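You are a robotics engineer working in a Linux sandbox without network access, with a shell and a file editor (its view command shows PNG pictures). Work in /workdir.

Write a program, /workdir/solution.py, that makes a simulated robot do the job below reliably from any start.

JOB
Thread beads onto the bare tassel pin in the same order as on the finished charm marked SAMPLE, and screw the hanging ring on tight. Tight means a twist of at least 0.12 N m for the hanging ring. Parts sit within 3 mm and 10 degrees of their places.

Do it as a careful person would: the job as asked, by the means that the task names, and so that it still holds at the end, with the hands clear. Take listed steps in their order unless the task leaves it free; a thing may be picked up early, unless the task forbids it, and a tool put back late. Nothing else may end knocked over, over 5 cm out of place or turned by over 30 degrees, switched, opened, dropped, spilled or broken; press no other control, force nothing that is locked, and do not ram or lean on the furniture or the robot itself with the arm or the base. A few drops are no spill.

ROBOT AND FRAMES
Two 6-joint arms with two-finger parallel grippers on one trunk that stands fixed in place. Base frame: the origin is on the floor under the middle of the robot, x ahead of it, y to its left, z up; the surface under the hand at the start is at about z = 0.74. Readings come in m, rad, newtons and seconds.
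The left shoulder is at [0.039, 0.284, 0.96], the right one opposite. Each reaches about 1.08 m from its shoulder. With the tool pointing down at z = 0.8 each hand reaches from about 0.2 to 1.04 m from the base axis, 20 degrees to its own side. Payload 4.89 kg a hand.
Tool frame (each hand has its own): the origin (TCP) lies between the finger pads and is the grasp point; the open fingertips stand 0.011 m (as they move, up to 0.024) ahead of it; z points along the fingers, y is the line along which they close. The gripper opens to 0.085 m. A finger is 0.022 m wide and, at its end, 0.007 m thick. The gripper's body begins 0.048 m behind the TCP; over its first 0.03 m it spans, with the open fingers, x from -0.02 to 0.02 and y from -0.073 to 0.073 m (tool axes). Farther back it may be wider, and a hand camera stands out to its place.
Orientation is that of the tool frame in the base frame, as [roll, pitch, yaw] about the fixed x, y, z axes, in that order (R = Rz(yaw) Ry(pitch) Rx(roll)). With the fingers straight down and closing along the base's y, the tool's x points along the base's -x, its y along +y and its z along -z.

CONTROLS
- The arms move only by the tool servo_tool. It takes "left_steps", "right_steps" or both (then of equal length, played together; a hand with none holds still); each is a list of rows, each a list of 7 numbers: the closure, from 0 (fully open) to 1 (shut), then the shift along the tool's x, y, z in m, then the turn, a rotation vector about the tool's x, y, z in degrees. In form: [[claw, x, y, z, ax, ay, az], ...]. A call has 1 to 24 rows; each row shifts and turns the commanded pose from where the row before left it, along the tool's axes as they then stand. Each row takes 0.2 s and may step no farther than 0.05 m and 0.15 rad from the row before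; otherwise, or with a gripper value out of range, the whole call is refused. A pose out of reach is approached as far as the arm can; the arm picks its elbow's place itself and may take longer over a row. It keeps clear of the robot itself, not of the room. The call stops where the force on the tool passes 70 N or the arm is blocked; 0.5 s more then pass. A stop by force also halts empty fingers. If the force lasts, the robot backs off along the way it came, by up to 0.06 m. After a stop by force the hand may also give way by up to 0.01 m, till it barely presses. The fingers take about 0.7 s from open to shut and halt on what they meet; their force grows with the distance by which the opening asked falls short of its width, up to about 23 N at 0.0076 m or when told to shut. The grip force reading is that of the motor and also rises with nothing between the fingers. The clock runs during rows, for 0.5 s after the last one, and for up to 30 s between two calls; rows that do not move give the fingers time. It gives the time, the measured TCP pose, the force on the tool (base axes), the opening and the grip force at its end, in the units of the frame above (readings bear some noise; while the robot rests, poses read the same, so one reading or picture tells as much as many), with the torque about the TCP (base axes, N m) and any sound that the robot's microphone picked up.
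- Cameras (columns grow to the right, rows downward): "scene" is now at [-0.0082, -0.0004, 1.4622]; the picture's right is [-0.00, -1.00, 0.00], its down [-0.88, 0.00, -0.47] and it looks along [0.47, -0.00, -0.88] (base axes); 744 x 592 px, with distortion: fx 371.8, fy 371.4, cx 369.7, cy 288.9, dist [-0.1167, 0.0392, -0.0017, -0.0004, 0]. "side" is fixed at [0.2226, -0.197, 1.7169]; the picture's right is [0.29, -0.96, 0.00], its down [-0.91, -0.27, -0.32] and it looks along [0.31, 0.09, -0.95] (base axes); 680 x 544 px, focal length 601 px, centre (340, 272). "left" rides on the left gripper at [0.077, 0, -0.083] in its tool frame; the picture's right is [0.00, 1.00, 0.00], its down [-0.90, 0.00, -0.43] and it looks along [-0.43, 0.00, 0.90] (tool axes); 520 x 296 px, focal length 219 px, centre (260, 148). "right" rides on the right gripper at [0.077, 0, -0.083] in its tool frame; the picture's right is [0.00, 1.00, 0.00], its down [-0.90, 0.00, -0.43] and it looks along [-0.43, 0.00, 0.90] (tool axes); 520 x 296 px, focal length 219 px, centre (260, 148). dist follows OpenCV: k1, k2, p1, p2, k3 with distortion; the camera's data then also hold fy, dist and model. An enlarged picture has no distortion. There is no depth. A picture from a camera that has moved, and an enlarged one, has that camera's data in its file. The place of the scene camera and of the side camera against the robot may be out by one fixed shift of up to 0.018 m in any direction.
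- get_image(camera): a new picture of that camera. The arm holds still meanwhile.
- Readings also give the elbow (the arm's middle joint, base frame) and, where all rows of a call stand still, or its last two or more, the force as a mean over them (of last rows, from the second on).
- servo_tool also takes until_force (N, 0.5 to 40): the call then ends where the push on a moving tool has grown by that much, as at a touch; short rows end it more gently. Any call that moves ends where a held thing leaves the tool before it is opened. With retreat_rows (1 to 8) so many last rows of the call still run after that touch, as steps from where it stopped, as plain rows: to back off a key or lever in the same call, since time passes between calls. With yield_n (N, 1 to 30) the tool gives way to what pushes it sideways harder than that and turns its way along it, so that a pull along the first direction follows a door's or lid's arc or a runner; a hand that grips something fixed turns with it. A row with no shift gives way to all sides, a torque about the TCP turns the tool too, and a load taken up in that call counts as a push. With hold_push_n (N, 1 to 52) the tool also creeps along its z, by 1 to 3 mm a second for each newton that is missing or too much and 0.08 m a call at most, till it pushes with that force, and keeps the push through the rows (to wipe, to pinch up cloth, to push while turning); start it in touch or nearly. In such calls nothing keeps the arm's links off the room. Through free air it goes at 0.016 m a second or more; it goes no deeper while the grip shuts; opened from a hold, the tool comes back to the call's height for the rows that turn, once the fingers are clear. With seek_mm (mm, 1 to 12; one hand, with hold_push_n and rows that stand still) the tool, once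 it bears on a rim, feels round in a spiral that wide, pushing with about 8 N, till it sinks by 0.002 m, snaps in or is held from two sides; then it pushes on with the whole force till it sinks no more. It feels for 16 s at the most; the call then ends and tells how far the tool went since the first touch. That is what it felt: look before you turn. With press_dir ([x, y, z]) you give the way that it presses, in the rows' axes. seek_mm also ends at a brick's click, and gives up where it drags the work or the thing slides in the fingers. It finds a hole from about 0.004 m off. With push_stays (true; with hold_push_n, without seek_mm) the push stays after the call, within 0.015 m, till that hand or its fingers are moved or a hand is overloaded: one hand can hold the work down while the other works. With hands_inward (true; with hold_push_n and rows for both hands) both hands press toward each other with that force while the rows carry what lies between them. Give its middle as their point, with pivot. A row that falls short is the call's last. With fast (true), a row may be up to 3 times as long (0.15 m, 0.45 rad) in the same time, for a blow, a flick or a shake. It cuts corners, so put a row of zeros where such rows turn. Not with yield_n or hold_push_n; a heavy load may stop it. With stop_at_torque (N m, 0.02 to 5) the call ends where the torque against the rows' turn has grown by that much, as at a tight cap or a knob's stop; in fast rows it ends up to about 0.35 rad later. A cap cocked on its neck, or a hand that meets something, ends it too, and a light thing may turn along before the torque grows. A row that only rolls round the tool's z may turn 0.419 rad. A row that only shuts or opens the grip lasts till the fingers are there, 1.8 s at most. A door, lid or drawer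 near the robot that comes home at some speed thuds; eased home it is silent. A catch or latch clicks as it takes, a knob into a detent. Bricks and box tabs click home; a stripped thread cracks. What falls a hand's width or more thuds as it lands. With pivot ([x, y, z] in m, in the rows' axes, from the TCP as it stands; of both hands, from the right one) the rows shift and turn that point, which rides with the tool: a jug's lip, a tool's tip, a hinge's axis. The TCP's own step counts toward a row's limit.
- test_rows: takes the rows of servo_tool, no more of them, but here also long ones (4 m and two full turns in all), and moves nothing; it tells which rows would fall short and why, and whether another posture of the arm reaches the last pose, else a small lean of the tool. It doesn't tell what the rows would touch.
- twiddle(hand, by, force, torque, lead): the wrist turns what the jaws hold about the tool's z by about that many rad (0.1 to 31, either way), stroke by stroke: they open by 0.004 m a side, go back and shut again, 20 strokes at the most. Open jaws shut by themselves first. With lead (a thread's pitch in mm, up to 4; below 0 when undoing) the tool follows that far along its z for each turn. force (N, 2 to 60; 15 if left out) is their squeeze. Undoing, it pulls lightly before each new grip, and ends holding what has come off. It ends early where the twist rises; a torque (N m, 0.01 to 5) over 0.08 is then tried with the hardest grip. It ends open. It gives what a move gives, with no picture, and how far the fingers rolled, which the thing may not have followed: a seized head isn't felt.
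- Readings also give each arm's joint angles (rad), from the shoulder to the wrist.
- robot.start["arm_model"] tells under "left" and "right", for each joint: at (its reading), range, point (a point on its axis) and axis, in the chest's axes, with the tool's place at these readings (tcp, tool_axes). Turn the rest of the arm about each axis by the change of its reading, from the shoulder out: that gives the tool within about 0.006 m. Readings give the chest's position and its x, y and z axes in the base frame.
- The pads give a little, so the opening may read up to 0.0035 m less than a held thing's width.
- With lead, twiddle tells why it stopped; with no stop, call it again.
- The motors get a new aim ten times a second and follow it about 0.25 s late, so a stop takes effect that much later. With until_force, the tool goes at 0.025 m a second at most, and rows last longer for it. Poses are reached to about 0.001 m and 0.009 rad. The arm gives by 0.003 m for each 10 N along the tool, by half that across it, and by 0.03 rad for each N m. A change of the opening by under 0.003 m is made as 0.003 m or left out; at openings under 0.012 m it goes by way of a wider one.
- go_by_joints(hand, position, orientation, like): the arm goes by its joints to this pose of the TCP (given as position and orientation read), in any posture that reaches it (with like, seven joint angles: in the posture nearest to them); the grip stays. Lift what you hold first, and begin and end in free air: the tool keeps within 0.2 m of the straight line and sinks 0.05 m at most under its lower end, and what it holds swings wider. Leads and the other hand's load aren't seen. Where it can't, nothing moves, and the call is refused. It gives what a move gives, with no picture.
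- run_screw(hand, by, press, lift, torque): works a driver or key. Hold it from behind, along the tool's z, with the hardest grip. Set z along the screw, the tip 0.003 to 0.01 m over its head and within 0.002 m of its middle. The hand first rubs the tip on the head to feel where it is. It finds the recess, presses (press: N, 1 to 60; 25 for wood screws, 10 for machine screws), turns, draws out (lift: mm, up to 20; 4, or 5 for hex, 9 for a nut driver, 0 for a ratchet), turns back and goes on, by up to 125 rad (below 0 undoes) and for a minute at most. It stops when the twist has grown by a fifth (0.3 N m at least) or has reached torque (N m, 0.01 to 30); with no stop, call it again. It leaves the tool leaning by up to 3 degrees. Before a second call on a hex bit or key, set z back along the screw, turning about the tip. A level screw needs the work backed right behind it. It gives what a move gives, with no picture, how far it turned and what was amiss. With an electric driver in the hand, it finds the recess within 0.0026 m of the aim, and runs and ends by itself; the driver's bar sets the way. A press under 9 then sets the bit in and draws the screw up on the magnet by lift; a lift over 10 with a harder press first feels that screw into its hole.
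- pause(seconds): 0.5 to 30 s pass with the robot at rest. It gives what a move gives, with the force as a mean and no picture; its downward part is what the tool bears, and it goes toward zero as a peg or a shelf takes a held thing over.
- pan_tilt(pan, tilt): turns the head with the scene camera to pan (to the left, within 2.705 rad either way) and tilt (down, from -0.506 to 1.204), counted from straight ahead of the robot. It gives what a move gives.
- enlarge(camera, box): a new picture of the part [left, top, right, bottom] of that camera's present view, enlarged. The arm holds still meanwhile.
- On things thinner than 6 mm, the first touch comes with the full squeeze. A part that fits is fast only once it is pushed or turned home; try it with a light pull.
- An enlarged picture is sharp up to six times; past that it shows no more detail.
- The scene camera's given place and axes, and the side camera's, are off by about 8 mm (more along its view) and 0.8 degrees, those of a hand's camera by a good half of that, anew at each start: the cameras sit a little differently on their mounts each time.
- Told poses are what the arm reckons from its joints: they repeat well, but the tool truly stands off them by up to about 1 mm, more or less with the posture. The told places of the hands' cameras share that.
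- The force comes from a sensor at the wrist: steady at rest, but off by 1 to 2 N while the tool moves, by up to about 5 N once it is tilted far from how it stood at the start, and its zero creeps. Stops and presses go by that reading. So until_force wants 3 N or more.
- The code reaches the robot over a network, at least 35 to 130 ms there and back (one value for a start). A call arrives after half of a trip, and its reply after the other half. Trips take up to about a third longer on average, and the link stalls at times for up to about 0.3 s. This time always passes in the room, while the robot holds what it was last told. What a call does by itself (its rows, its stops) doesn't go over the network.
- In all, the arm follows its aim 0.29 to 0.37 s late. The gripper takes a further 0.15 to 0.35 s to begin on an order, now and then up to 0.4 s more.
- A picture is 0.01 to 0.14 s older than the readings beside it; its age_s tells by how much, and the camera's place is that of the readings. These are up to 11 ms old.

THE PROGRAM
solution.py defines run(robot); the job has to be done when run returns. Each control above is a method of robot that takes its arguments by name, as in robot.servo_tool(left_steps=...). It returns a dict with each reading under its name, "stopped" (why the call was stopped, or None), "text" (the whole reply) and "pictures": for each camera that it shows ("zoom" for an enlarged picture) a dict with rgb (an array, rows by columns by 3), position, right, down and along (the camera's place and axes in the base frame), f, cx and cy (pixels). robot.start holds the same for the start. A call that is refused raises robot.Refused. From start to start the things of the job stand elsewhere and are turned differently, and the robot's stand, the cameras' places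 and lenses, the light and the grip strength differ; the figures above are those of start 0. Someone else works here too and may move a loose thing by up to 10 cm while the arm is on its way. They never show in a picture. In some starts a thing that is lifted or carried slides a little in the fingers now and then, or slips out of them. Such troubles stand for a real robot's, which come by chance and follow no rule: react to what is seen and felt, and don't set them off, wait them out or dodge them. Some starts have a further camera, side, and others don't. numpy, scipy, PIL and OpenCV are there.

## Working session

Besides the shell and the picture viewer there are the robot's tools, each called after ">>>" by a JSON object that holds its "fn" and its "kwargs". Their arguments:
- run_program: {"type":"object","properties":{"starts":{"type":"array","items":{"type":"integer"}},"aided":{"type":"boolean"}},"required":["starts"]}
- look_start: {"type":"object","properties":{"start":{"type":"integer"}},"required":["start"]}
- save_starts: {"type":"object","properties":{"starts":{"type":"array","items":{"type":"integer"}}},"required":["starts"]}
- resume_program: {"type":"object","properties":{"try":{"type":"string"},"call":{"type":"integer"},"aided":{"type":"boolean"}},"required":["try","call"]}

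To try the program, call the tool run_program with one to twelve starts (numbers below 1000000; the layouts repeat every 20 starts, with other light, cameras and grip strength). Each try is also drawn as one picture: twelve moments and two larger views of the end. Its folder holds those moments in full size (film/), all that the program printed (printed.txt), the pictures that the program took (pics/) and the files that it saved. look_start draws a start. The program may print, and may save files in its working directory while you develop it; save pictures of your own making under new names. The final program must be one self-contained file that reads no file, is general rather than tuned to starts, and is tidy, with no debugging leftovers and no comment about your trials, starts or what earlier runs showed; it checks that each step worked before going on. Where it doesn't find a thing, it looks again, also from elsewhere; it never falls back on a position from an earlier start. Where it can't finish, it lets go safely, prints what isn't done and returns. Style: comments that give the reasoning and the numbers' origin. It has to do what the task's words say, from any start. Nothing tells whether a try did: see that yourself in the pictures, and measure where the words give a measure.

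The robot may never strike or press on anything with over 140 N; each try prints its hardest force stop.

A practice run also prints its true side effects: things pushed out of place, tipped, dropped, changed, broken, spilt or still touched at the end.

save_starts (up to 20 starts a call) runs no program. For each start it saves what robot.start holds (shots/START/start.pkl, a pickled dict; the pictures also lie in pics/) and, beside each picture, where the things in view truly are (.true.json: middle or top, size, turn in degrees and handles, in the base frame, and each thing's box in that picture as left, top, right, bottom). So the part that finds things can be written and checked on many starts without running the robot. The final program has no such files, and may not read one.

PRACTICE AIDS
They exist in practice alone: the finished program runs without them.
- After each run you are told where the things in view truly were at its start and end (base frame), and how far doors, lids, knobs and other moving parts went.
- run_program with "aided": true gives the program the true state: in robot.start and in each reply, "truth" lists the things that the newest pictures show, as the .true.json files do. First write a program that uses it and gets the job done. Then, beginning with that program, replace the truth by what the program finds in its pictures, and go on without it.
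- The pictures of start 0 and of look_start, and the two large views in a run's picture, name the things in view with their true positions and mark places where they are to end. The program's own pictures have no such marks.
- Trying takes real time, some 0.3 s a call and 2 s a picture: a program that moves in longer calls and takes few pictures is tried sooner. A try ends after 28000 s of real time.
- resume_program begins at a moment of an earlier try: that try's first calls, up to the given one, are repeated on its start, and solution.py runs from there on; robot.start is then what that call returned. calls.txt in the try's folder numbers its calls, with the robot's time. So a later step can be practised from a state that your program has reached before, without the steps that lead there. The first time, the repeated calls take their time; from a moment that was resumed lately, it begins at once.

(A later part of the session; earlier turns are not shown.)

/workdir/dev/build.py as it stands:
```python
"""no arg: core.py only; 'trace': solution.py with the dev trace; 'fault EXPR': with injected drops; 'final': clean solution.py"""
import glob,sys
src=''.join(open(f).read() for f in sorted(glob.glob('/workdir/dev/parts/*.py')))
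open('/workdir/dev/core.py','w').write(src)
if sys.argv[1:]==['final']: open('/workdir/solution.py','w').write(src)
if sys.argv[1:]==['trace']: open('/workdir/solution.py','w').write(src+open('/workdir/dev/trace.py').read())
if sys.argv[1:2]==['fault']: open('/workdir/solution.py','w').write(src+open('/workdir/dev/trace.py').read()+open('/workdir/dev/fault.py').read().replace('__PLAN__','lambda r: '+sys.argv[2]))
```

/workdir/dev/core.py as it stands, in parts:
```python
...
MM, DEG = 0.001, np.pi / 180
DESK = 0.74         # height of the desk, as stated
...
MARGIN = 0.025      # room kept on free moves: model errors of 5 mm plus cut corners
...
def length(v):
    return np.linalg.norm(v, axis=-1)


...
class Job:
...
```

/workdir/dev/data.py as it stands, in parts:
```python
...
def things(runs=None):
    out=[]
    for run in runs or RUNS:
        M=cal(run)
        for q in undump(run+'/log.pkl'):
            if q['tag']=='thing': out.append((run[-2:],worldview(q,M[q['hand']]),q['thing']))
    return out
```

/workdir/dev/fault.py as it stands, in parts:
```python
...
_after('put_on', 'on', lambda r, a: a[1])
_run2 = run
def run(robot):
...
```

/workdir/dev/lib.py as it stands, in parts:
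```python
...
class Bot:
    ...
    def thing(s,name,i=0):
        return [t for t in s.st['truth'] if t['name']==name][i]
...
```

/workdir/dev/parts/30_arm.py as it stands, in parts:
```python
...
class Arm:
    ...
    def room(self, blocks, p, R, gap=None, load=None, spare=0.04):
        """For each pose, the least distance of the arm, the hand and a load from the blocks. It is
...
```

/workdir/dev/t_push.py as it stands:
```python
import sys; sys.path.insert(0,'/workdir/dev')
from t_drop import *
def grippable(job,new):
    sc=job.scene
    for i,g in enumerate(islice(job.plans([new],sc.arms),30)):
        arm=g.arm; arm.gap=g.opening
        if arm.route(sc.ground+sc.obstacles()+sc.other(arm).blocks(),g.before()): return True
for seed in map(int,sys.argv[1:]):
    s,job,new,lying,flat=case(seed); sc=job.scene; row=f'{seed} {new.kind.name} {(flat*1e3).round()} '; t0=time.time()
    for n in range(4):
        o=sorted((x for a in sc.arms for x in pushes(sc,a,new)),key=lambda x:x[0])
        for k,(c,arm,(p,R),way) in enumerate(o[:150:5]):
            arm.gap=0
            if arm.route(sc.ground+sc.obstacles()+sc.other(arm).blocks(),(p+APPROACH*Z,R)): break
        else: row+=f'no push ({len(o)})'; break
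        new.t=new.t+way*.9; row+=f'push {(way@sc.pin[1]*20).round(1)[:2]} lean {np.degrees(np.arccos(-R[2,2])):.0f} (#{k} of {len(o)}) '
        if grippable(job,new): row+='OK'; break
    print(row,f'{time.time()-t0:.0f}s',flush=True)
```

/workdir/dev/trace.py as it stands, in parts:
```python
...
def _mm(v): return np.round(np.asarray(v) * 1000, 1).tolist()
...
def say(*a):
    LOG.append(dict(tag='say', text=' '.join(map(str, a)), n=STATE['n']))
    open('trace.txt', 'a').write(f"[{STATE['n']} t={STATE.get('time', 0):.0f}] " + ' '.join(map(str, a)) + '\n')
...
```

```bash
cd /workdir; cat > dev/ed.py <<'E'
def sub(f,a,b):
    import glob
    p=glob.glob('/workdir/dev/parts/'+f+'*')[0]; s=open(p).read(); assert s.count(a)==1,(f,a,s.count(a)); open(p,'w').write(s.replace(a,b))
E
python - <<'E'
import sys; sys.path.insert(0,'/workdir/dev')
from ed import sub
sub('30','''        It keeps MARGIN off everything, except close to ends that are themselves tighter. Along
        a wall the elbow may stay that tight, so high paths are also tried with no more room."""
''','''        It keeps MARGIN off everything, except close to ends that are themselves tighter. Failing
        that, the roomiest path above the stands serves if it keeps 1 cm, or what its ends have."""
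''')
sub('30','''        heights = np.r_[0, DESK + np.arange(0.1, 0.66, 0.05)]
        for height, gain in [(height, 0.15) for height in heights] + [(height, 0) for height in heights[6:]]:
''','''        best, least = None, np.inf
        for height in np.r_[0, DESK + np.arange(0.1, 0.66, 0.05)]:
''')
sub('30','''            need = (ends + gain * length((p[:, None] - p[[0, -1]])[..., :2])).min(1)
            if (room(p, R) > np.minimum(need - 2 * MM, MARGIN)).all():
                return p, R
        return None
''','''            free, need = room(p, R), (ends - 2 * MM + 0.15 * length((p[:, None] - p[[0, -1]])[..., :2])).min(1)
            lack = (np.minimum(need, MARGIN) - free).max()
            if lack < 0:
                return p, R
            if lack < least and height > DESK + 0.32 and free.min() > min(need.min(), 0.01):
                best, least = (p, R), lack
        return best
''')
E
python dev/build.py; (OMP_NUM_THREADS=1 timeout 550 python dev/t_push.py 12 13 28 29 42 88 89 93 112 133 > /tmp/d0.txt 2>&1 &  OMP_NUM_THREADS=1 timeout 550 python dev/t_push.py 136 159 182 191 216 218 245 274 296 > /tmp/d1.txt 2>&1; wait); cat /tmp/d0.txt /tmp/d1.txt; python dev/t_plan.py
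```

```text
12 long amber [ 63. -19.] no push (0) 4s
13 gold spacer [47.  6.] push [ 0.3 -1. ] lean 24 (#1 of 42) OK 8s
28 gold spacer [ 37. 109.] push [-1.  0.] lean 60 (#0 of 1) OK 7s
29 gold spacer [-29.  62.] push [0.7 0.7] lean 12 (#0 of 809) OK 13s
42 green jade [  5. 113.] push [-1.  0.] lean 36 (#0 of 168) OK 9s
88 red barrel [-49. -26.] push [-0. -1.] lean 36 (#0 of 1236) OK 13s
89 white disc [50. 11.] push [ 0.3 -1. ] lean 24 (#0 of 20) OK 7s
93 hanging ring [54. 81.] push [ 0.7 -0.7] lean 36 (#0 of 109) OK 8s
112 red barrel [-46.  11.] push [-0.3 -1. ] lean 36 (#0 of 288) OK 6s
133 hanging ring [-39. -61.] push [-1.   0.3] lean 24 (#0 of 1308) OK 5s
136 red barrel [236. -17.] push [0. 1.] lean 48 (#0 of 90) push [0. 1.] lean 36 (#0 of 6) no push (1) 21s
159 gold spacer [-49.  15.] push [0. 1.] lean 36 (#3 of 1297) OK 13s
182 red barrel [190.  90.] push [ 0.3 -1. ] lean 60 (#17 of 172) OK 23s
191 hanging ring [ 42. -42.] push [1.  0.3] lean 36 (#0 of 413) OK 9s
216 hanging ring [70. 91.] push [ 0.9 -0.5] lean 36 (#0 of 191) OK 10s
218 hanging ring [ 53. -68.] push [0.9 0.5] lean 12 (#0 of 1856) OK 10s
245 black disc [107. 155.] no push (0) 8s
274 hanging ring [177.  73.] push [0.3 1. ] lean 48 (#0 of 435) OK 16s
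296 white disc [ 46. -33.] push [0.7 0.7] lean 24 (#0 of 420) OK 10s
 0 | gol l0 | red l10 | lon r0 | bla r0 | ros r0 | whi r0 | gre l0 | gol r20 | han r0  10s
 1 | gol r0 | red r0 | lon r10 | bla r0 | ros r10U | whi r20 | gre l0 | gol r0 | han r10  9s
 2 | gol r0 | red r0 | lon r0 | bla r0 | ros r0 | whi r20 | gre l0 | gol l0 | han r0  8s
 3 | gol l0 | red l0 | lon l0 | bla l20U | ros l0 | whi l0 | gre l0 | gol l30 | han l0  6s
 4 | gol r0 | red r10 | lon l0 | bla l30 | ros r0 | whi r10 | gre r0 | gol r20 | han l0  7s
 5 | gol l0 | red r0 | lon r20 | bla r0 | ros r0 | whi r0 | gre l0 | gol r20 | han r0  9s
 6 | gol l0 | red r10 | lon r10 | bla r0 | ros r0 | whi r10 | gre r0 | gol l0 | han r0  8s
 7 | gol l0 | red r30 | lon r0 | bla l0 | ros r0 | whi r0 | gre l0 | gol l0 | han r0  8s
 8 | gol r10 | red r0 | lon l20 DETOUR | bla r0 | ros r0 | whi r0 | gre l0 | gol r10 | han l0  10s
 9 | gol l0 | red r0 | lon r10 | bla r10U | ros r0 | whi l0 | gre r0 | gol l10 | han r0  9s
10 | gol r0 | red r20 | lon r0 | bla l0 | ros r0 | whi r0 | gre r50 | gol r10 | han r10  7s
11 | gol l0 | red r0 | lon r10 | bla r0 | ros r10 | whi r10 | gre l0 | gol r0 | han r0  9s
12 | gol l0 | red l10 | lon l20 | bla l20U | ros l10 | whi l0 | gre l10 | gol l0 | han l0  6s
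13 | gol l0 | red l0 | lon r10 | bla r0 | ros r10 | whi r0 | gre r0 | gol r20 | han r0  8s
14 | gol r0 | red r20 | lon r0 | bla r0 | ros r0 | whi r0 | gre l0 | gol r0 | han r0  8s
15 | gol r0 | red r10 | lon r0 | bla l0 | ros r10 | whi r0 | gre r10 | gol r0 | han r0  9s
16 | gol r0 | red r0 | lon r0 | bla r0 | ros r0 | whi r10 | gre l0 | gol r0 | han l0  9s
17 | gol r0 | red r0 | lon r10 | bla r0 | ros r0 | whi r0 | gre l0 | gol l0 | han r20  8s
18 | gol l0 | red r0 | lon r30 | bla l0 | ros r10 | whi r20 | gre l0 | gol r0 | han r10  8s
19 | gol r0 | red r0 | lon l0 | bla l0 | ros r20 | whi r0 | gre r10 | gol r10 | han l10  8s
```

```bash
cd /workdir; python - <<'E'
p='/workdir/dev/fault.py'; s=open(p).read()
s=s.replace("_run2 = run","""_plans = Job.plans
def plans(job, things, arms, like=None):
    if any(f[1] == 'stuck' and things[0].kind.name.startswith(f[0]) for f in STATE['faults']): return iter(())
    return _plans(job, things, arms, like)
Job.plans = plans
_nudge = Job.nudge
def nudge(job, thing):
    STATE['faults'] = [f for f in STATE['faults'] if not (f[1] == 'stuck' and thing.kind.name.startswith(f[0]))]
    say('NUDGE', thing.kind.name, _mm(thing.t)); return _nudge(job, thing)
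Job.nudge = nudge
_run2 = run""")
open(p,'w').write(s)
E
python dev/build.py fault "[(str(r.choice(['red','black','rose','white','green','long'])), 'lined'), ('hanging', 'carry', round(r.uniform(.3,.9),2)), (str(r.choice(['red','black','rose','white','green','long'])), 'stuck'), (str(r.choice(['red','black','rose','white','green','long'])), 'hover'), ('hanging', str(r.choice(['hover','lined'])))]"
```

```text
(no output)
```

>>> {"fn": "run_program", "kwargs": {"starts": [129,136,137,139,141,142], "aided": true}}

```text
start 129: the program ran to its end; ended at 632 s after 472 calls; force stops 0; side effects: none; picture: runs/022_start129/film.png
truly, at the start (base frame, m): gold spacer bead middle [0.45, 0.014, 0.744], turned -100.0 degrees; red barrel bead middle [0.703, -0.145, 0.749], turned 101.0 degrees; long amber bead middle [0.518, -0.4, 0.755], turned -173.0 degrees; black disc bead middle [0.688, 0.002, 0.744], turned -2.0 degrees; rose quartz bead middle [0.675, -0.088, 0.75], turned 36.0 degrees; white disc bead middle [0.551, 0.056, 0.744], turned -87.0 degrees; green jade bead middle [0.393, -0.211, 0.747], turned 121.0 degrees; gold spacer bead middle [0.521, -0.019, 0.744], turned 17.0 degrees; hanging ring middle [0.725, -0.322, 0.757], turned 100.0 degrees; finished charm middle [0.648, 0.11, 0.885], turned -90.0 degrees; tassel pin middle [0.588, -0.06, 0.871], turned -90.0 degrees; purple amethyst bead middle [0.546, -0.316, 0.756], turned 90.0 degrees; blue barrel bead middle [0.484, -0.252, 0.755], turned 90.0 degrees; bead board middle [0.548, -0.255, 0.743], turned -90.0 degrees
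truly, at the end (base frame, m): gold spacer bead middle [0.588, -0.06, 0.856], turned -103.0 degrees; red barrel bead middle [0.588, -0.061, 0.87], turned 102.0 degrees; long amber bead middle [0.589, -0.06, 0.894], turned -69.0 degrees; black disc bead middle [0.589, -0.06, 0.913], turned -21.0 degrees; rose quartz bead middle [0.588, -0.06, 0.928], turned 32.0 degrees; white disc bead middle [0.588, -0.06, 0.942], turned -110.0 degrees; green jade bead middle [0.588, -0.06, 0.954], turned 111.0 degrees; gold spacer bead middle [0.588, -0.06, 0.965], turned -9.0 degrees; hanging ring middle [0.588, -0.06, 0.987], turned 81.0 degrees
faults [('long', 'lined'), ('hanging', 'carry', 0.67), ('green', 'stuck'), ('green', 'hover'), ('hanging', 'hover')]
The sample, from the bottom: gold spacer, red barrel, long amber, black disc, rose quartz, white disc, green jade, gold spacer
Trying again: injected drop at lined.
Trying again: no grip reaches the green jade where it lay.
Trying again: no grip reaches the green jade where it lay.
Trying again: injected drop at hover.
Trying again: injected drop at carry.
Trying again: injected drop at hover.
The ring took 4.1 turns, and a twist of 0.23 N m.
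Done.
calls 472 pics 152 real 623 sim 632

start 136: the program ran to its end; ended at 779 s after 600 calls; force stops 0; side effects: none; picture: runs/022_start136/film.png
truly, at the start (base frame, m): gold spacer bead middle [0.466, -0.104, 0.744], turned -93.0 degrees; red barrel bead middle [0.624, -0.136, 0.749], turned -52.0 degrees; long amber bead middle [0.658, -0.058, 0.755], turned -76.0 degrees; black disc bead middle [0.354, -0.175, 0.744], turned -69.0 degrees; rose quartz bead middle [0.384, -0.112, 0.75], turned -149.0 degrees; white disc bead middle [0.629, -0.005, 0.744], turned -116.0 degrees; green jade bead middle [0.466, 0.103, 0.747], turned 91.0 degrees; gold spacer bead middle [0.429, -0.056, 0.744], turned 55.0 degrees; hanging ring middle [0.429, 0.211, 0.757], turned -149.0 degrees; finished charm middle [0.598, 0.11, 0.885], turned -90.0 degrees; rubber band tin middle [0.573, 0.34, 0.761], turned -93.0 degrees; tassel pin middle [0.538, -0.06, 0.871], turned -90.0 degrees; purple amethyst bead middle [0.496, -0.316, 0.756], turned 90.0 degrees; paper clip box middle [0.478, 0.34, 0.76], turned -86.0 degrees; bead board middle [0.498, -0.255, 0.743], turned -90.0 degrees; blue barrel bead middle [0.434, -0.252, 0.755], turned 90.0 degrees
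truly, at the end (base frame, m): gold spacer bead middle [0.538, -0.059, 0.965], turned -91.0 degrees; red barrel bead middle [0.538, -0.06, 0.87], turned -21.0 degrees; long amber bead middle [0.538, -0.059, 0.894], turned -40.0 degrees; black disc bead middle [0.538, -0.059, 0.913], turned -42.0 degrees; rose quartz bead middle [0.538, -0.059, 0.928], turned -116.0 degrees; white disc bead middle [0.538, -0.059, 0.942], turned -119.0 degrees; green jade bead middle [0.538, -0.059, 0.954], turned 57.0 degrees; gold spacer bead middle [0.537, -0.06, 0.856], turned 73.0 degrees; hanging ring middle [0.538, -0.06, 0.987], turned -20.0 degrees
faults [('red', 'lined'), ('hanging', 'carry', 0.38), ('black', 'stuck'), ('green', 'hover'), ('hanging', 'lined')]
The sample, from the bottom: gold spacer, red barrel, long amber, black disc, rose quartz, white disc, green jade, gold spacer
Trying again: injected drop at lined.
Trying again: no grip reaches the black disc where it lay.
Trying again: no grip reaches the black disc where it lay.
Trying again: injected drop at hover.
Trying again: injected drop at carry.
Trying again: injected drop at lined.
Trying again: the ring is not on the pin.
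Trying again: the hanging ring could not be put over the tip as it was held.
The ring took 4.2 turns, and a twist of 0.20 N m.
Done.
calls 600 pics 205 real 748 sim 779

start 137: the program ran to its end; ended at 553 s after 470 calls; force stops 0; side effects: none; picture: runs/022_start137/film.png
truly, at the start (base frame, m): gold spacer bead middle [0.545, 0.002, 0.744], turned 8.0 degrees; red barrel bead middle [0.462, -0.435, 0.749], turned -115.0 degrees; long amber bead middle [0.563, -0.468, 0.755], turned 71.0 degrees; black disc bead middle [0.588, -0.007, 0.744], turned -154.0 degrees; rose quartz bead middle [0.795, -0.216, 0.75], turned -41.0 degrees; white disc bead middle [0.528, -0.152, 0.744], turned 35.0 degrees; green jade bead middle [0.5, 0.026, 0.747], turned -87.0 degrees; gold spacer bead middle [0.497, -0.102, 0.744], turned -59.0 degrees; hanging ring middle [0.714, -0.079, 0.757], turned 155.0 degrees; finished charm middle [0.698, 0.06, 0.885], turned -90.0 degrees; blue barrel bead middle [0.534, -0.302, 0.755], turned 90.0 degrees; tassel pin middle [0.638, -0.11, 0.871], turned -90.0 degrees; paper clip box middle [0.578, 0.29, 0.76], turned -86.0 degrees; staple box middle [0.483, 0.29, 0.759], turned -95.0 degrees; purple amethyst bead middle [0.596, -0.366, 0.756], turned 90.0 degrees; rubber band tin middle [0.673, 0.29, 0.761], turned -93.0 degrees
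truly, at the end (base frame, m): gold spacer bead middle [0.638, -0.111, 0.856], turned -8.0 degrees; red barrel bead middle [0.638, -0.11, 0.87], turned -97.0 degrees; long amber bead middle [0.637, -0.11, 0.894], turned 130.0 degrees; black disc bead middle [0.638, -0.11, 0.913], turned 136.0 degrees; rose quartz bead middle [0.638, -0.111, 0.927], turned -31.0 degrees; white disc bead middle [0.638, -0.11, 0.942], turned 51.0 degrees; green jade bead middle [0.638, -0.111, 0.953], turned -104.0 degrees; gold spacer bead middle [0.638, -0.111, 0.965], turned -68.0 degrees; hanging ring middle [0.751, -0.088, 0.746], turned -111.0 degrees
faults [('red', 'lined'), ('hanging', 'carry', 0.42), ('red', 'stuck'), ('black', 'hover'), ('hanging', 'hover')]
The sample, from the bottom: gold spacer, red barrel, long amber, black disc, rose quartz, white disc, green jade, gold spacer
Trying again: no grip reaches the red barrel where it lay.
Trying again: no grip reaches the red barrel where it lay.
Trying again: injected drop at lined.
Trying again: the fingers got no proper hold of the black disc.
Trying again: the black disc was not seen where it had been.
Trying again: injected drop at hover.
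Trying again: the fingers got no proper hold of the hanging ring.
Trying again: the right arm fell short.
Trying again: the right arm fell short.
Trying again: the right arm fell short.
Trying again: the hanging ring was not seen where it had been.
Trying again: the fingers got no proper hold of the hanging ring.
Trying again: the right arm fell short.
Trying again: the fingers got no proper hold of the hanging ring.
Trying again: the right arm fell short.
Trying again: the right arm fell short.
Stopped: ten tries at one step have failed.
Not done: putting the ring on; screwing the ring tight.
calls 470 pics 184 real 421 sim 553

start 139: the program ran to its end; ended at 270 s after 238 calls; force stops 0; side effects: none; picture: runs/022_start139/film.png
truly, at the start (base frame, m): gold spacer bead middle [0.678, -0.405, 0.744], turned -98.0 degrees; red barrel bead middle [0.836, -0.198, 0.749], turned -175.0 degrees; long amber bead middle [0.559, 0.085, 0.755], turned 148.0 degrees; black disc bead middle [0.668, 0.038, 0.744], turned 101.0 degrees; rose quartz bead middle [0.631, -0.109, 0.75], turned 123.0 degrees; white disc bead middle [0.554, -0.3, 0.75], turned 18.0 degrees; green jade bead middle [0.796, -0.063, 0.747], turned -4.0 degrees; gold spacer bead middle [0.578, -0.053, 0.744], turned -68.0 degrees; hanging ring middle [0.625, 0.02, 0.757], turned -36.0 degrees; finished charm middle [0.748, 0.11, 0.885], turned -90.0 degrees; blue barrel bead middle [0.575, -0.254, 0.755], turned 88.0 degrees; staple box middle [0.533, 0.34, 0.759], turned -95.0 degrees; purple amethyst bead middle [0.635, -0.319, 0.756], turned 88.0 degrees; paper clip box middle [0.628, 0.34, 0.76], turned -86.0 degrees; bead board middle [0.639, -0.259, 0.743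], turned -92.0 degrees; tassel pin middle [0.688, -0.06, 0.871], turned -90.0 degrees
truly, at the end (base frame, m): gold spacer bead middle [0.678, -0.405, 0.744], turned -98.0 degrees; red barrel bead middle [0.689, -0.06, 0.87], turned -134.0 degrees; long amber bead middle [0.689, -0.06, 0.894], turned 142.0 degrees; black disc bead middle [0.688, -0.06, 0.913], turned 86.0 degrees; rose quartz bead middle [0.688, -0.059, 0.928], turned 107.0 degrees; white disc bead middle [0.688, -0.06, 0.942], turned 71.0 degrees; green jade bead middle [0.796, -0.063, 0.747], turned -4.0 degrees; gold spacer bead middle [0.687, -0.06, 0.856], turned -65.0 degrees; hanging ring middle [0.625, 0.02, 0.757], turned -36.0 degrees
faults [('red', 'lined'), ('hanging', 'carry', 0.49), ('long', 'stuck'), ('white', 'hover'), ('hanging', 'hover')]
The sample, from the bottom: gold spacer, red barrel, long amber, black disc, rose quartz, white disc, green jade, gold spacer
Trying again: injected drop at lined.
Trying again: no grip reaches the long amber where it lay.
Trying again: no grip reaches the long amber where it lay.
Trying again: injected drop at hover.
Stopped: the beads on the pin do not match the sample.
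Not done: threading the white disc bead; threading the green jade bead; threading the gold spacer bead; putting the ring on; screwing the ring tight.
calls 238 pics 96 real 232 sim 270

start 141: the program ran to its end; ended at 284 s after 236 calls; force stops 0; side effects: none; picture: runs/022_start141/film.png
truly, at the start (base frame, m): gold spacer bead middle [0.488, -0.288, 0.744], turned -83.0 degrees; red barrel bead middle [0.503, -0.236, 0.749], turned 68.0 degrees; long amber bead middle [0.592, -0.397, 0.755], turned 22.0 degrees; black disc bead middle [0.601, -0.098, 0.744], turned -92.0 degrees; rose quartz bead middle [0.748, 0.002, 0.75], turned 92.0 degrees; white disc bead middle [0.759, -0.061, 0.744], turned -18.0 degrees; green jade bead middle [0.648, 0.049, 0.747], turned -152.0 degrees; gold spacer bead middle [0.56, -0.084, 0.744], turned 160.0 degrees; hanging ring middle [0.688, -0.396, 0.757], turned -29.0 degrees; finished charm middle [0.748, 0.11, 0.885], turned -90.0 degrees; tassel pin middle [0.688, -0.06, 0.871], turned -90.0 degrees; purple amethyst bead middle [0.646, -0.315, 0.756], turned 90.0 degrees; blue barrel bead middle [0.584, -0.252, 0.755], turned 90.0 degrees; staple box middle [0.533, 0.34, 0.759], turned -95.0 degrees; bead board middle [0.648, -0.255, 0.743], turned -90.0 degrees; paper clip box middle [0.628, 0.34, 0.76], turned -86.0 degrees
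truly, at the end (base frame, m): gold spacer bead middle [0.689, -0.06, 0.856], turned -101.0 degrees; red barrel bead middle [0.689, -0.06, 0.87], turned 53.0 degrees; long amber bead middle [0.688, -0.06, 0.894], turned 54.0 degrees; black disc bead middle [0.688, -0.06, 0.913], turned -91.0 degrees; rose quartz bead middle [0.688, -0.059, 0.928], turned 126.0 degrees; white disc bead middle [0.689, -0.06, 0.942], turned -21.0 degrees; green jade bead middle [0.648, 0.049, 0.747], turned -152.0 degrees; gold spacer bead middle [0.56, -0.084, 0.744], turned 160.0 degrees; hanging ring middle [0.688, -0.396, 0.757], turned -29.0 degrees
faults [('red', 'lined'), ('hanging', 'carry', 0.52), ('black', 'stuck'), ('white', 'hover'), ('hanging', 'hover')]
The sample, from the bottom: gold spacer, red barrel, long amber, black disc, rose quartz, white disc, green jade, gold spacer
Trying again: injected drop at lined.
Trying again: no grip reaches the black disc where it lay.
Trying again: no grip reaches the black disc where it lay.
Trying again: injected drop at hover.
Stopped: the beads on the pin do not match the sample.
Not done: threading the white disc bead; threading the green jade bead; threading the gold spacer bead; putting the ring on; screwing the ring tight.
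calls 236 pics 90 real 220 sim 284

start 142: the program ran to its end; ended at 372 s after 337 calls; force stops 0; side effects: none; picture: runs/022_start142/film.png
truly, at the start (base frame, m): gold spacer bead middle [0.625, 0.035, 0.744], turned -53.0 degrees; red barrel bead middle [0.436, -0.2, 0.749], turned -178.0 degrees; long amber bead middle [0.766, -0.349, 0.755], turned -77.0 degrees; black disc bead middle [0.485, -0.369, 0.744], turned -38.0 degrees; rose quartz bead middle [0.592, -0.144, 0.756], turned 175.0 degrees; white disc bead middle [0.707, -0.426, 0.744], turned 124.0 degrees; green jade bead middle [0.453, 0.104, 0.747], turned -121.0 degrees; gold spacer bead middle [0.547, -0.02, 0.744], turned -1.0 degrees; hanging ring middle [0.472, -0.087, 0.757], turned 2.0 degrees; finished charm middle [0.698, 0.11, 0.885], turned -90.0 degrees; purple amethyst bead middle [0.625, -0.292, 0.756], turned 87.0 degrees; blue barrel bead middle [0.566, -0.226, 0.755], turned 87.0 degrees; bead board middle [0.63, -0.232, 0.743], turned -93.0 degrees; tassel pin middle [0.638, -0.06, 0.871], turned -90.0 degrees; paper clip box middle [0.578, 0.34, 0.76], turned -86.0 degrees; staple box middle [0.483, 0.34, 0.759], turned -95.0 degrees
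truly, at the end (base frame, m): gold spacer bead middle [0.625, 0.035, 0.744], turned -53.0 degrees; red barrel bead middle [0.638, -0.059, 0.87], turned -143.0 degrees; long amber bead middle [0.638, -0.061, 0.894], turned -50.0 degrees; black disc bead middle [0.639, -0.06, 0.913], turned 30.0 degrees; rose quartz bead middle [0.887, -0.139, 0.751], turned 132.0 degrees; white disc bead middle [0.707, -0.426, 0.744], turned 124.0 degrees; green jade bead middle [0.453, 0.104, 0.747], turned -121.0 degrees; gold spacer bead middle [0.638, -0.06, 0.856], turned 5.0 degrees; hanging ring middle [0.472, -0.087, 0.757], turned 2.0 degrees
faults [('black', 'lined'), ('hanging', 'carry', 0.44), ('black', 'stuck'), ('red', 'hover'), ('hanging', 'hover')]
The sample, from the bottom: gold spacer, red barrel, long amber, black disc, rose quartz, white disc, green jade, gold spacer
Trying again: injected drop at hover.
Trying again: no grip reaches the black disc where it lay.
Trying again: no grip reaches the black disc where it lay.
Trying again: the left arm was stopped: stopped in row 6 (left hand): the held thing left the tool; the commanded pose is now the measured one.
Trying again: injected drop at lined.
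Trying again: the left arm was stopped: stopped in row 9 (left hand): the held thing left the tool; the commanded pose is now the measured one.
Trying again: no grip reaches the rose quartz where it lay.
Trying again: no grip reaches the rose quartz where it lay.
Trying again: no grip reaches the rose quartz where it lay.
Trying again: no grip reaches the rose quartz where it lay.
Trying again: no grip reaches the rose quartz where it lay.
Trying again: no grip reaches the rose quartz where it lay.
Trying again: no grip reaches the rose quartz where it lay.
Trying again: no grip reaches the rose quartz where it lay.
Trying again: no grip reaches the rose quartz where it lay.
Trying again: no grip reaches the rose quartz where it lay.
Stopped: ten tries at one step have failed.
Not done: threading the rose quartz bead; threading the white disc bead; threading the green jade bead; threading the gold spacer bead; putting the ring on; screwing the ring tight.
calls 337 pics 144 real 314 sim 372
```

```bash
cd /workdir; for s in 139 141; do echo "=== $s"; grep -A22 "FAULT drop white" runs/022_start$s/trace.txt | cut -c1-170; done; echo; grep -B3 -A14 "left the tool" runs/022_start142/trace.txt | cut -c1-170 | head -70
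```

```text
=== 139
[208 t=237] FAULT drop white disc hover [684.2, -60.3, 1030.5]
[210 t=240] TROUBLE in put_on Trouble('injected drop at hover')
[210 t=240] fingers 0 0.0 z 1030.4 F [-0.2 -0.8  0.6] Tz 0.01
[211 t=241] fingers 35.0 34.9 z 1030.4 F [-0.2 -0.8  0.7] Tz 0.01
[211 t=241] entered -28.7 F [-0.2 -0.8  0.7]
[215 t=245] settle stand_outline [687.8, -60.4, 740.0] 0.61
[216 t=245] stack ['gold ', 'red b', 'long ', 'black', 'rose ', 'white', 'white']
[219 t=248] settle stand_outline [688.9, -59.8, 740.0] 0.51
[220 t=248] stack ['gold ', 'red b', 'long ', 'black', 'rose ', 'white', 'white']
[223 t=252] settle stand_outline [687.7, -60.1, 740.0] 0.57
[224 t=252] stack ['gold ', 'red b', 'long ', 'black', 'rose ', 'white', 'white']
[229 t=259] settle stand_outline [687.8, -60.5, 740.0] 0.53
[230 t=259] stack ['gold ', 'red b', 'long ', 'black', 'rose ', 'white', 'white']
[235 t=266] settle stand_outline [688.2, -60.4, 740.0] 0.5
[236 t=266] stack ['gold ', 'red b', 'long ', 'black', 'rose ', 'white']
[236 t=266] TROUBLE in let_go Hopeless('the beads on the pin do not match the sample')
=== 141
[203 t=245] FAULT drop white disc hover [686.7, -60.6, 1032.3]
[205 t=248] TROUBLE in put_on Trouble('injected drop at hover')
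[205 t=248] fingers 0 0.0 z 1032.4 F [ 0.9 -0.5  0.1] Tz -0.04
[206 t=250] fingers 35.0 34.8 z 1032.4 F [ 1.1 -0.9  0.3] Tz -0.05
[206 t=250] entered -28.3 F [ 1.1 -0.9  0.3]
[213 t=261] settle stand_outline [687.3, -60.3, 740.0] 0.59
[214 t=261] stack ['gold ', 'red b', 'long ', 'black', 'rose ', 'white', 'white']
[217 t=263] settle stand_outline [687.4, -60.3, 740.0] 0.5
[218 t=263] stack ['gold ', 'red b', 'long ', 'black', 'rose ', 'white', 'white']
[221 t=267] settle stand_outline [686.7, -58.9, 740.0] 0.61
[222 t=267] stack ['gold ', 'red b', 'long ', 'black', 'rose ', 'white', 'white']
[227 t=274] settle stand_outline [688.3, -59.6, 740.0] 0.6
[228 t=274] stack ['gold ', 'red b', 'long ', 'black', 'rose ', 'white', 'white']
[233 t=281] settle stand_outline [686.6, -59.8, 740.0] 0.53
[234 t=281] stack ['gold ', 'red b', 'long ', 'black', 'rose ', 'white']
[234 t=281] TROUBLE in let_go Hopeless('the beads on the pin do not match the sample')

[151 t=177] fingers 0 21.1 z 765.6 F [ 0.1 -0.1  0.8] Tz 0.01
[152 t=177] held black disc [-0.0, -0.0, 21.1] moved [-0.3, -0.4, 0.0] turned [ 0.2  1.6 -0. ] 0.83
[152 t=177]    inspect True tilt 2/0 err [0.3, -0.6, -0.5]
[153 t=179] STOP stopped in row 6 (left hand): the held thing left the tool; the commanded pose is now the measured one
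[153 t=179] TROUBLE in follow Trouble('the left arm was stopped: stopped in row 6 (left hand): the held thing left the tool; the commanded pose is now the measured one')
[153 t=179] fingers 0 0.0 z 809.6 F [0.  0.7 0.1] Tz 0.0
[154 t=180] fingers 35.0 34.7 z 809.8 F [-0.2  0.6  0.1] Tz 0.0
[158 t=183] identify black disc [440.0, -362.0, 750.0] tilt 0/0 err [1.7, -2.0, 0.4]
[158 t=183] fingers 35.0 34.7 z 1073.9 F [ 0.  -0.1 -0.6] Tz -0.02
[162 t=187] identify black disc [440.7, -364.0, 744.4] tilt 0/0 err [0.2, -1.0, 0.4]
[162 t=187] == grip black disc left lean 0 way 1.0 open 12.0 [0.0, 0.0, 20.8] [-1.0, 1.2, 0.7, 0.0, 0.0, -1.8]
[162 t=187] fingers 35.0 34.7 z 810.7 F [0.  0.3 0.2] Tz 0.0
[166 t=194] fingers 0 22.4 z 765.2 F [-0.6  0.4  0.8] Tz 0.03
[167 t=194] held black disc [-0.6, 0.1, 20.8] moved [-0.6, -0.0, 0.0] turned [-0.8  0.5  0. ] 0.75
[167 t=194]    inspect True tilt 1/0 err [0.7, -0.6, -0.6]
[171 t=200] tip [638.5, -60.0, 977.0] moved [0.8, 0.4] 0.82 0
[174 t=201] held black disc [-0.6, -0.1, 20.7] moved [-0.0, -0.1, -0.1] turned [ 0.4  1.9 -0. ] 0.79
[174 t=201]    inspect True tilt 2/1 err [0.1, -0.3, -0.1]
[174 t=201] FAULT drop black disc lined [638.7, -61.2, 1015.6]
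--
[202 t=231] fingers 0 22.1 z 772.2 F [-0.1 -0.1  0.7] Tz 0.02
[203 t=231] held rose quartz [0.7, -0.1, 16.0] moved [0.2, -0.1, -0.0] turned [0.3 1.6 0. ] 0.71
[203 t=231]    inspect True tilt 2/0 err [0.0, 0.0, 0.2]
[206 t=235] STOP stopped in row 9 (left hand): the held thing left the tool; the commanded pose is now the measured one
[206 t=235] SOUND heard: thud
[206 t=235] TROUBLE in follow Trouble('the left arm was stopped: stopped in row 9 (left hand): the held thing left the tool; the commanded pose is now the measured one')
[206 t=235] fingers 0 0.0 z 1031.4 F [-0.3  0.6  0.1] Tz 0.01
[207 t=237] fingers 36.0 36.0 z 1031.3 F [-0.2  0.2  0. ] Tz 0.01
[207 t=237] entered -28.3 F [-0.2  0.2  0. ]
[211 t=242] settle stand_outline [638.1, -60.3, 740.0] 0.55
[212 t=242] stack ['gold ', 'red b', 'long ', 'black']
[216 t=247] identify None [676.0, -50.0, 750.0] None
[220 t=251] identify green jade [454.0, 104.0, 750.0] tilt 0/0 err [1.1, -1.0, 0.0]
[221 t=251] identify gold spacer [624.0, 34.0, 750.0] tilt 0/0 err [1.0, -0.8, 0.5]
[240 t=269] identify None [600.0, -36.0, 750.0] None
[250 t=278] identify None [736.0, 84.0, 750.0] None
[257 t=281] identify rose quartz [886.0, -140.0, 750.0] tilt 89/51 err [0.1, 2.3, 1.0]
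[257 t=281] TROUBLE in reach_for Trouble('no grip reaches the rose quartz where it lay')
[261 t=285] identify None [676.0, -74.0, 750.0] None
[262 t=285] identify None [676.0, -38.0, 750.0] None
```

```bash
cd /workdir; grep -n "hanging\|TROUBLE\|STOP\|UNABLE\|NO ROUTE" runs/022_start137/trace.txt | cut -c1-190 | tail -60; cat dev/see.py
```

```text
19:[40 t=22] identify hanging ring [714.0, -80.0, 750.0] tilt 0/0 err [1.1, 0.5, 0.1]
40:[70 t=58] TROUBLE in reach_for Trouble('no grip reaches the red barrel where it lay')
46:[83 t=87] TROUBLE in reach_for Trouble('no grip reaches the red barrel where it lay')
61:[108 t=113] TROUBLE in put_on Trouble('injected drop at lined')
87:[147 t=153] identify hanging ring [714.0, -80.0, 750.0] tilt 0/0 err [2.2, 0.3, 0.2]
96:[160 t=171] TROUBLE in pick_up Trouble('the fingers got no proper hold of the black disc')
102:[167 t=177] TROUBLE in reach_for Trouble('the black disc was not seen where it had been')
113:[182 t=198] TROUBLE in put_on Trouble('injected drop at hover')
117:[188 t=201] identify hanging ring [742.0, -80.0, 750.0] tilt 77/104 err [1.2, -0.7, 0.2]
205:[320 t=358] identify hanging ring [745.7, -82.0, 746.7] tilt 74/104 err [-0.2, 0.5, -0.4]
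206:[320 t=358] == grip hanging ring right lean 17 way 0.96 open 7.0 [9.6, 1.5, 22.5] [0.2, 0.9, 1.2, -0.2, 0.2, 1.0]
210:[327 t=371] TROUBLE in pick_up Trouble('the fingers got no proper hold of the hanging ring')
216:[337 t=380] identify hanging ring [744.3, -80.8, 746.2] tilt 76/104 err [-0.8, 1.1, -0.1]
217:[337 t=380] == grip hanging ring right lean 20 way 1.0 open 12.0 [9.6, 0.0, 23.7] [0.2, 1.0, 1.1, -0.3, 0.2, 0.8]
221:[344 t=393] TROUBLE in follow Trouble('the right arm fell short')
227:[354 t=402] identify hanging ring [742.3, -84.6, 746.5] tilt 75/104 err [-0.2, 0.3, -0.3]
228:[354 t=402] == grip hanging ring right lean 20 way 1.0 open 12.0 [9.6, 0.0, 23.8] [0.2, 1.0, 1.0, -0.3, 0.2, 0.6]
232:[360 t=414] TROUBLE in follow Trouble('the right arm fell short')
238:[370 t=423] identify hanging ring [741.7, -88.8, 746.3] tilt 77/104 err [-0.5, 0.8, 0.1]
239:[370 t=423] == grip hanging ring right lean 20 way 1.0 open 12.0 [9.6, 0.0, 23.9] [0.2, 1.0, 1.0, -0.3, 0.2, 0.7]
243:[376 t=435] TROUBLE in follow Trouble('the right arm fell short')
248:[385 t=444] identify hanging ring [748.0, -68.0, 750.0] tilt 77/104 err [-1.2, 0.6, 0.1]
252:[388 t=444] TROUBLE in reach_for Trouble('the hanging ring was not seen where it had been')
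258:[398 t=456] identify hanging ring [752.9, -72.0, 746.6] tilt 76/104 err [-0.6, 0.9, -0.2]
259:[398 t=456] == grip hanging ring right lean 20 way 1.0 open 12.0 [9.6, 0.0, 24.0] [0.2, 1.0, 1.0, -0.2, 0.3, 0.8]
263:[404 t=467] TROUBLE in pick_up Trouble('the fingers got no proper hold of the hanging ring')
269:[414 t=476] identify hanging ring [753.6, -71.8, 746.4] tilt 76/104 err [-0.9, 0.6, 0.0]
270:[414 t=476] == grip hanging ring right lean 20 way 1.0 open 12.0 [9.6, -0.0, 23.8] [0.2, 1.0, 1.0, -0.2, 0.3, 0.9]
274:[420 t=488] TROUBLE in follow Trouble('the right arm fell short')
280:[430 t=496] identify hanging ring [753.4, -70.9, 746.6] tilt 79/98 err [-0.6, 0.3, 0.6]
281:[430 t=496] == grip hanging ring right lean 10 way 0.98 open 12.0 [11.7, -0.0, 20.6] [0.2, 0.9, 1.1, -0.1, 0.1, 0.9]
285:[436 t=507] TROUBLE in pick_up Trouble('the fingers got no proper hold of the hanging ring')
291:[446 t=515] identify hanging ring [753.6, -73.2, 747.1] tilt 76/104 err [-0.1, 0.6, 0.0]
292:[446 t=515] == grip hanging ring right lean 20 way 1.0 open 12.0 [9.6, -0.0, 23.8] [0.2, 1.0, 1.0, -0.3, 0.2, 0.7]
296:[452 t=528] TROUBLE in follow Trouble('the right arm fell short')
302:[462 t=536] identify hanging ring [752.0, -76.2, 746.6] tilt 74/104 err [-1.2, 0.1, -0.3]
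303:[462 t=536] == grip hanging ring right lean 20 way 1.0 open 12.0 [9.7, -0.0, 23.6] [0.2, 1.0, 0.9, -0.3, 0.2, 0.6]
307:[468 t=548] TROUBLE in follow Trouble('the right arm fell short')
"""see.py run:n ... -> v.png of these pictures with a fresh identify"""
import sys; sys.path.insert(0,'/workdir/dev')
from sets import *; from common import tile
ims=[]
for a in sys.argv[1:]:
    run,n=a.split(':'); L=pickle.load(open(f'/workdir/runs/{run}/log.pkl','rb'))
    q=[e for e in L if e['tag']=='view' and e['n']==int(n)][0]; v=vw(q)
    im=cv2.resize(v.rgb[:,:,::-1],None,fx=2,fy=2,interpolation=cv2.INTER_CUBIC)
    if q['point'][2]<.78:
        r=identify(v,q['point'],DESK)
        if r: draw(v,r.kind.outline,r.t,r.R,2,im); a+=' '+r.kind.name+str(thing_tint(v,r).round(2))
    cv2.circle(im,tuple((v.project(q['point'])*2).astype(int)),4,(0,0,255),-1)
    im=cv2.resize(im,(520,296),interpolation=cv2.INTER_AREA); cv2.putText(im,a,(3,12),0,.45,(0,255,0)); ims.append(im)
cv2.imwrite('/workdir/dev/v.png',tile(ims,3))
```

```bash
cd /workdir; sed -n 86,118p runs/022_start137/trace.txt | cut -c1-170; sed -n 203,225p runs/022_start137/trace.txt | cut -c1-170; sed -n 338,347p runs/022_start137/calls.txt | cut -c1-260; python dev/see.py 022_start139:216 022_start139:224 022_start139:236 022_start141:214 022_start137:320 022_start137:337 022_start137:326 022_start137:153 022_start142:257
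```

```text
[146 t=153] identify black disc [588.0, -8.0, 750.0] tilt 0/0 err [1.8, -0.0, 0.5]
[147 t=153] identify hanging ring [714.0, -80.0, 750.0] tilt 0/0 err [2.2, 0.3, 0.2]
[148 t=153] identify gold spacer [498.0, -102.0, 750.0] tilt 0/0 err [2.0, -0.2, 0.5]
[149 t=153] identify None [600.0, -104.0, 750.0] None
[150 t=158] fingers 35.0 34.9 z 1068.2 F [ 0.5 -0.5  1.3] Tz -0.02
[154 t=160] identify black disc [589.8, -7.0, 744.5] tilt 0/0 err [0.3, -0.3, 0.4]
[154 t=160] == grip black disc right lean 0 way 1.0 open 12.0 [0.0, 0.0, 20.8] [0.5, 0.7, 1.6, 0.0, 0.0, -2.4]
[154 t=160] fingers 35.0 34.9 z 810.5 F [ 0.5 -0.1  0.7] Tz 0.0
[158 t=168] fingers 0 0.0 z 765.3 F [-0.1  0.4  0.8] Tz 0.0
[159 t=170] fingers 35.0 34.9 z 765.3 F [0.  0.9 0.9] Tz -0.01
[160 t=171] TROUBLE in pick_up Trouble('the fingers got no proper hold of the black disc')
[160 t=171] fingers 35.0 34.9 z 810.2 F [-0.1  0.1  1.5] Tz 0.0
[164 t=177] identify None [588.3, -7.3, 744.4] None
[165 t=177] identify green jade [500.0, 24.0, 750.0] tilt 0/0 err [-0.1, -0.8, 0.0]
[166 t=177] identify black disc [638.0, -20.0, 750.0] tilt 0/0 err [-0.1, -0.5, 0.3]
[167 t=177] identify None [588.3, -7.3, 744.4] None
[167 t=177] TROUBLE in reach_for Trouble('the black disc was not seen where it had been')
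[167 t=177] fingers 35.0 34.9 z 810.4 F [ 0.  -0.7  1.3] Tz -0.01
[171 t=183] identify black disc [639.9, -17.5, 744.3] tilt 0/0 err [-0.1, -0.1, 0.4]
[171 t=183] == grip black disc right lean 20 way 0.94 open 12.0 [-8.0, 0.0, 21.7] [0.5, 0.8, 1.6, 0.2, -0.3, -2.1]
[171 t=183] fingers 35.0 34.9 z 810.8 F [0.4 0.2 0.8] Tz -0.01
[175 t=191] fingers 0 21.2 z 767.9 F [0.8 0.3 1.9] Tz -0.05
[176 t=191] held black disc [-6.6, 0.0, 22.6] moved [1.3, -0.2, 0.5] turned [-0.1  1.5  0.1] 0.75
[176 t=191]    inspect True tilt 2/1 err [0.2, -0.6, -0.6]
[180 t=195] tip [638.0, -110.0, 977.0] moved [-0.5, 0.2] 0.75 0
[180 t=195] FAULT drop black disc hover [667.9, -79.8, 1033.6]
[181 t=197] SOUND heard: thud
[182 t=198] TROUBLE in put_on Trouble('injected drop at hover')
[182 t=198] fingers 0 0.0 z 1033.7 F [1.2 0.  0.2] Tz -0.05
[183 t=200] fingers 35.0 34.9 z 1033.7 F [ 0.8 -0.1  0.6] Tz -0.05
[187 t=201] identify None [716.2, -78.7, 754.8] None
[188 t=201] identify hanging ring [742.0, -80.0, 750.0] tilt 77/104 err [1.2, -0.7, 0.2]
[189 t=201] identify black disc [700.0, -50.0, 750.0] tilt 0/0 err [0.7, -0.7, 0.4]
[318 t=358] identify None [674.0, -118.0, 750.0] None
[319 t=358] identify None [674.0, -88.0, 750.0] None
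[320 t=358] identify hanging ring [745.7, -82.0, 746.7] tilt 74/104 err [-0.2, 0.5, -0.4]
[320 t=358] == grip hanging ring right lean 17 way 0.96 open 7.0 [9.6, 1.5, 22.5] [0.2, 0.9, 1.2, -0.2, 0.2, 1.0]
[321 t=361] fingers 28.0 28.1 z 812.7 F [0.8 0.  1.1] Tz 0.03
[325 t=367] fingers 0 14.0 z 769.1 F [-0.4  0.   4. ] Tz 0.02
[326 t=369] fingers 28.0 28.1 z 769.3 F [ 0.3 -0.9  0.1] Tz 0.0
[327 t=371] TROUBLE in pick_up Trouble('the fingers got no proper hold of the hanging ring')
[330 t=375] settle stand_outline [637.2, -110.4, 740.0] 0.54
[331 t=375] stack ['gold ', 'red b', 'long ', 'black', 'rose ', 'white', 'green', 'gold ']
[331 t=375] fingers 28.0 28.1 z 1094.0 F [ 1.6 -0.1  1.6] Tz -0.04
[335 t=380] identify None [676.0, -120.0, 750.0] None
[336 t=380] identify None [676.0, -86.0, 750.0] None
[337 t=380] identify hanging ring [744.3, -80.8, 746.2] tilt 76/104 err [-0.8, 1.1, -0.1]
[337 t=380] == grip hanging ring right lean 20 way 1.0 open 12.0 [9.6, 0.0, 23.7] [0.2, 1.0, 1.1, -0.3, 0.2, 0.8]
[338 t=383] fingers 33.0 32.8 z 810.7 F [ 0.3 -1.1  1.2] Tz -0.02
[342 t=389] fingers 0 7.6 z 773.0 F [-1.  -0.3  9.9] Tz -0.02
[343 t=392] fingers 33.0 32.8 z 774.0 F [-0.1 -0.6 -0.2] Tz -0.03
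[344 t=393] TROUBLE in follow Trouble('the right arm fell short')
[347 t=398] settle stand_outline [637.7, -110.1, 740.0] 0.54
[348 t=398] stack ['gold ', 'red b', 'long ', 'black', 'rose ', 'white', 'green', 'gold ']
[348 t=398] fingers 33.0 32.8 z 1093.6 F [1.3 0.8 1.5] Tz -0.12
[352 t=402] identify None [676.0, -118.0, 750.0] None
338 382.7 s servo_tool
339 383.8 s servo_tool
340 386.2 s servo_tool
341 387.9 s servo_tool
342 389.2 s servo_tool
343 391.8 s servo_tool
344 393.3 s servo_tool
345 393.8 s test_rows
346 397.5 s servo_tool
347 397.6 s enlargeTraceback (most recent call last):
  File "/workdir/dev/see.py", line 7, in <module>
    q=[e for e in L if e['tag']=='view' and e['n']==int(n)][0]; v=vw(q)
      ~~~~~~~~~~~~~~~~~~~~~~~~~~~~~~~~~~~~~~~~~~~~~~~~~~~~~^^^
IndexError: list index out of range
```

View /workdir/dev/v.png

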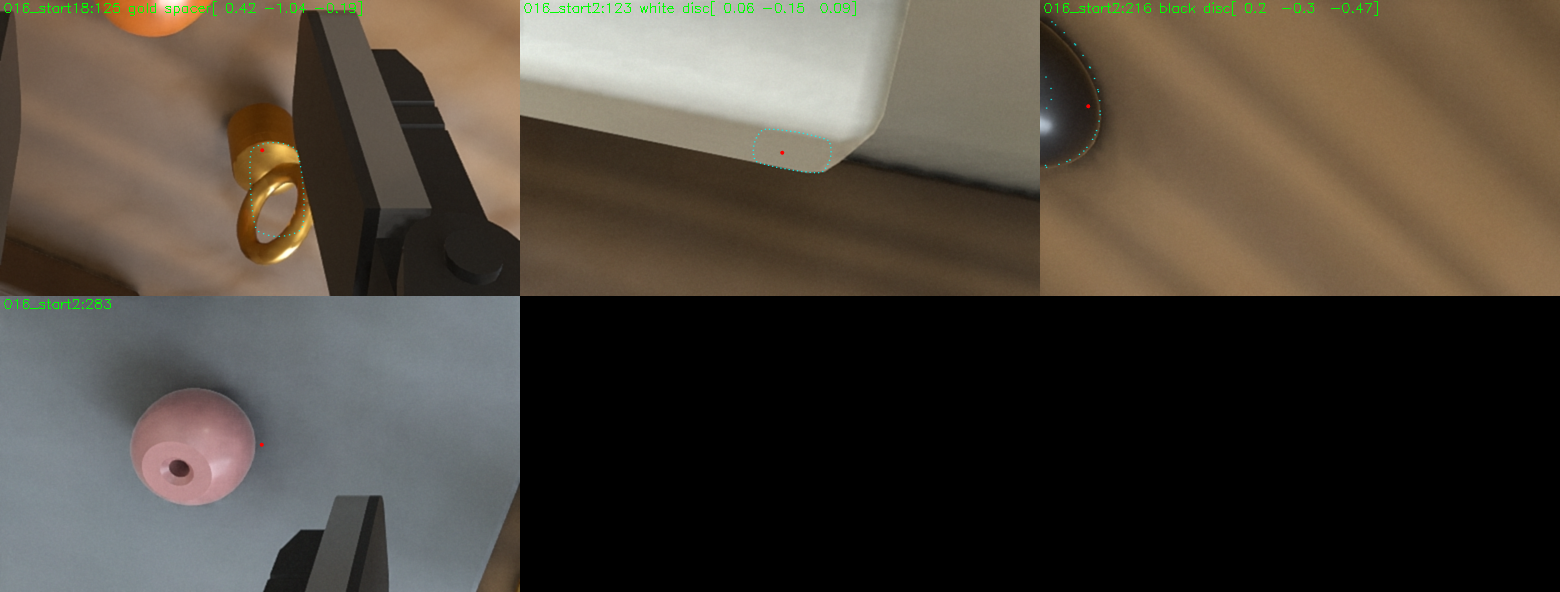

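```bash
cd /workdir; python dev/see.py 022_start139:216 022_start139:224 022_start139:236 022_start141:214 022_start137:320 022_start137:337 022_start137:430 022_start137:154 022_start142:257
```

```text
(no output)
```

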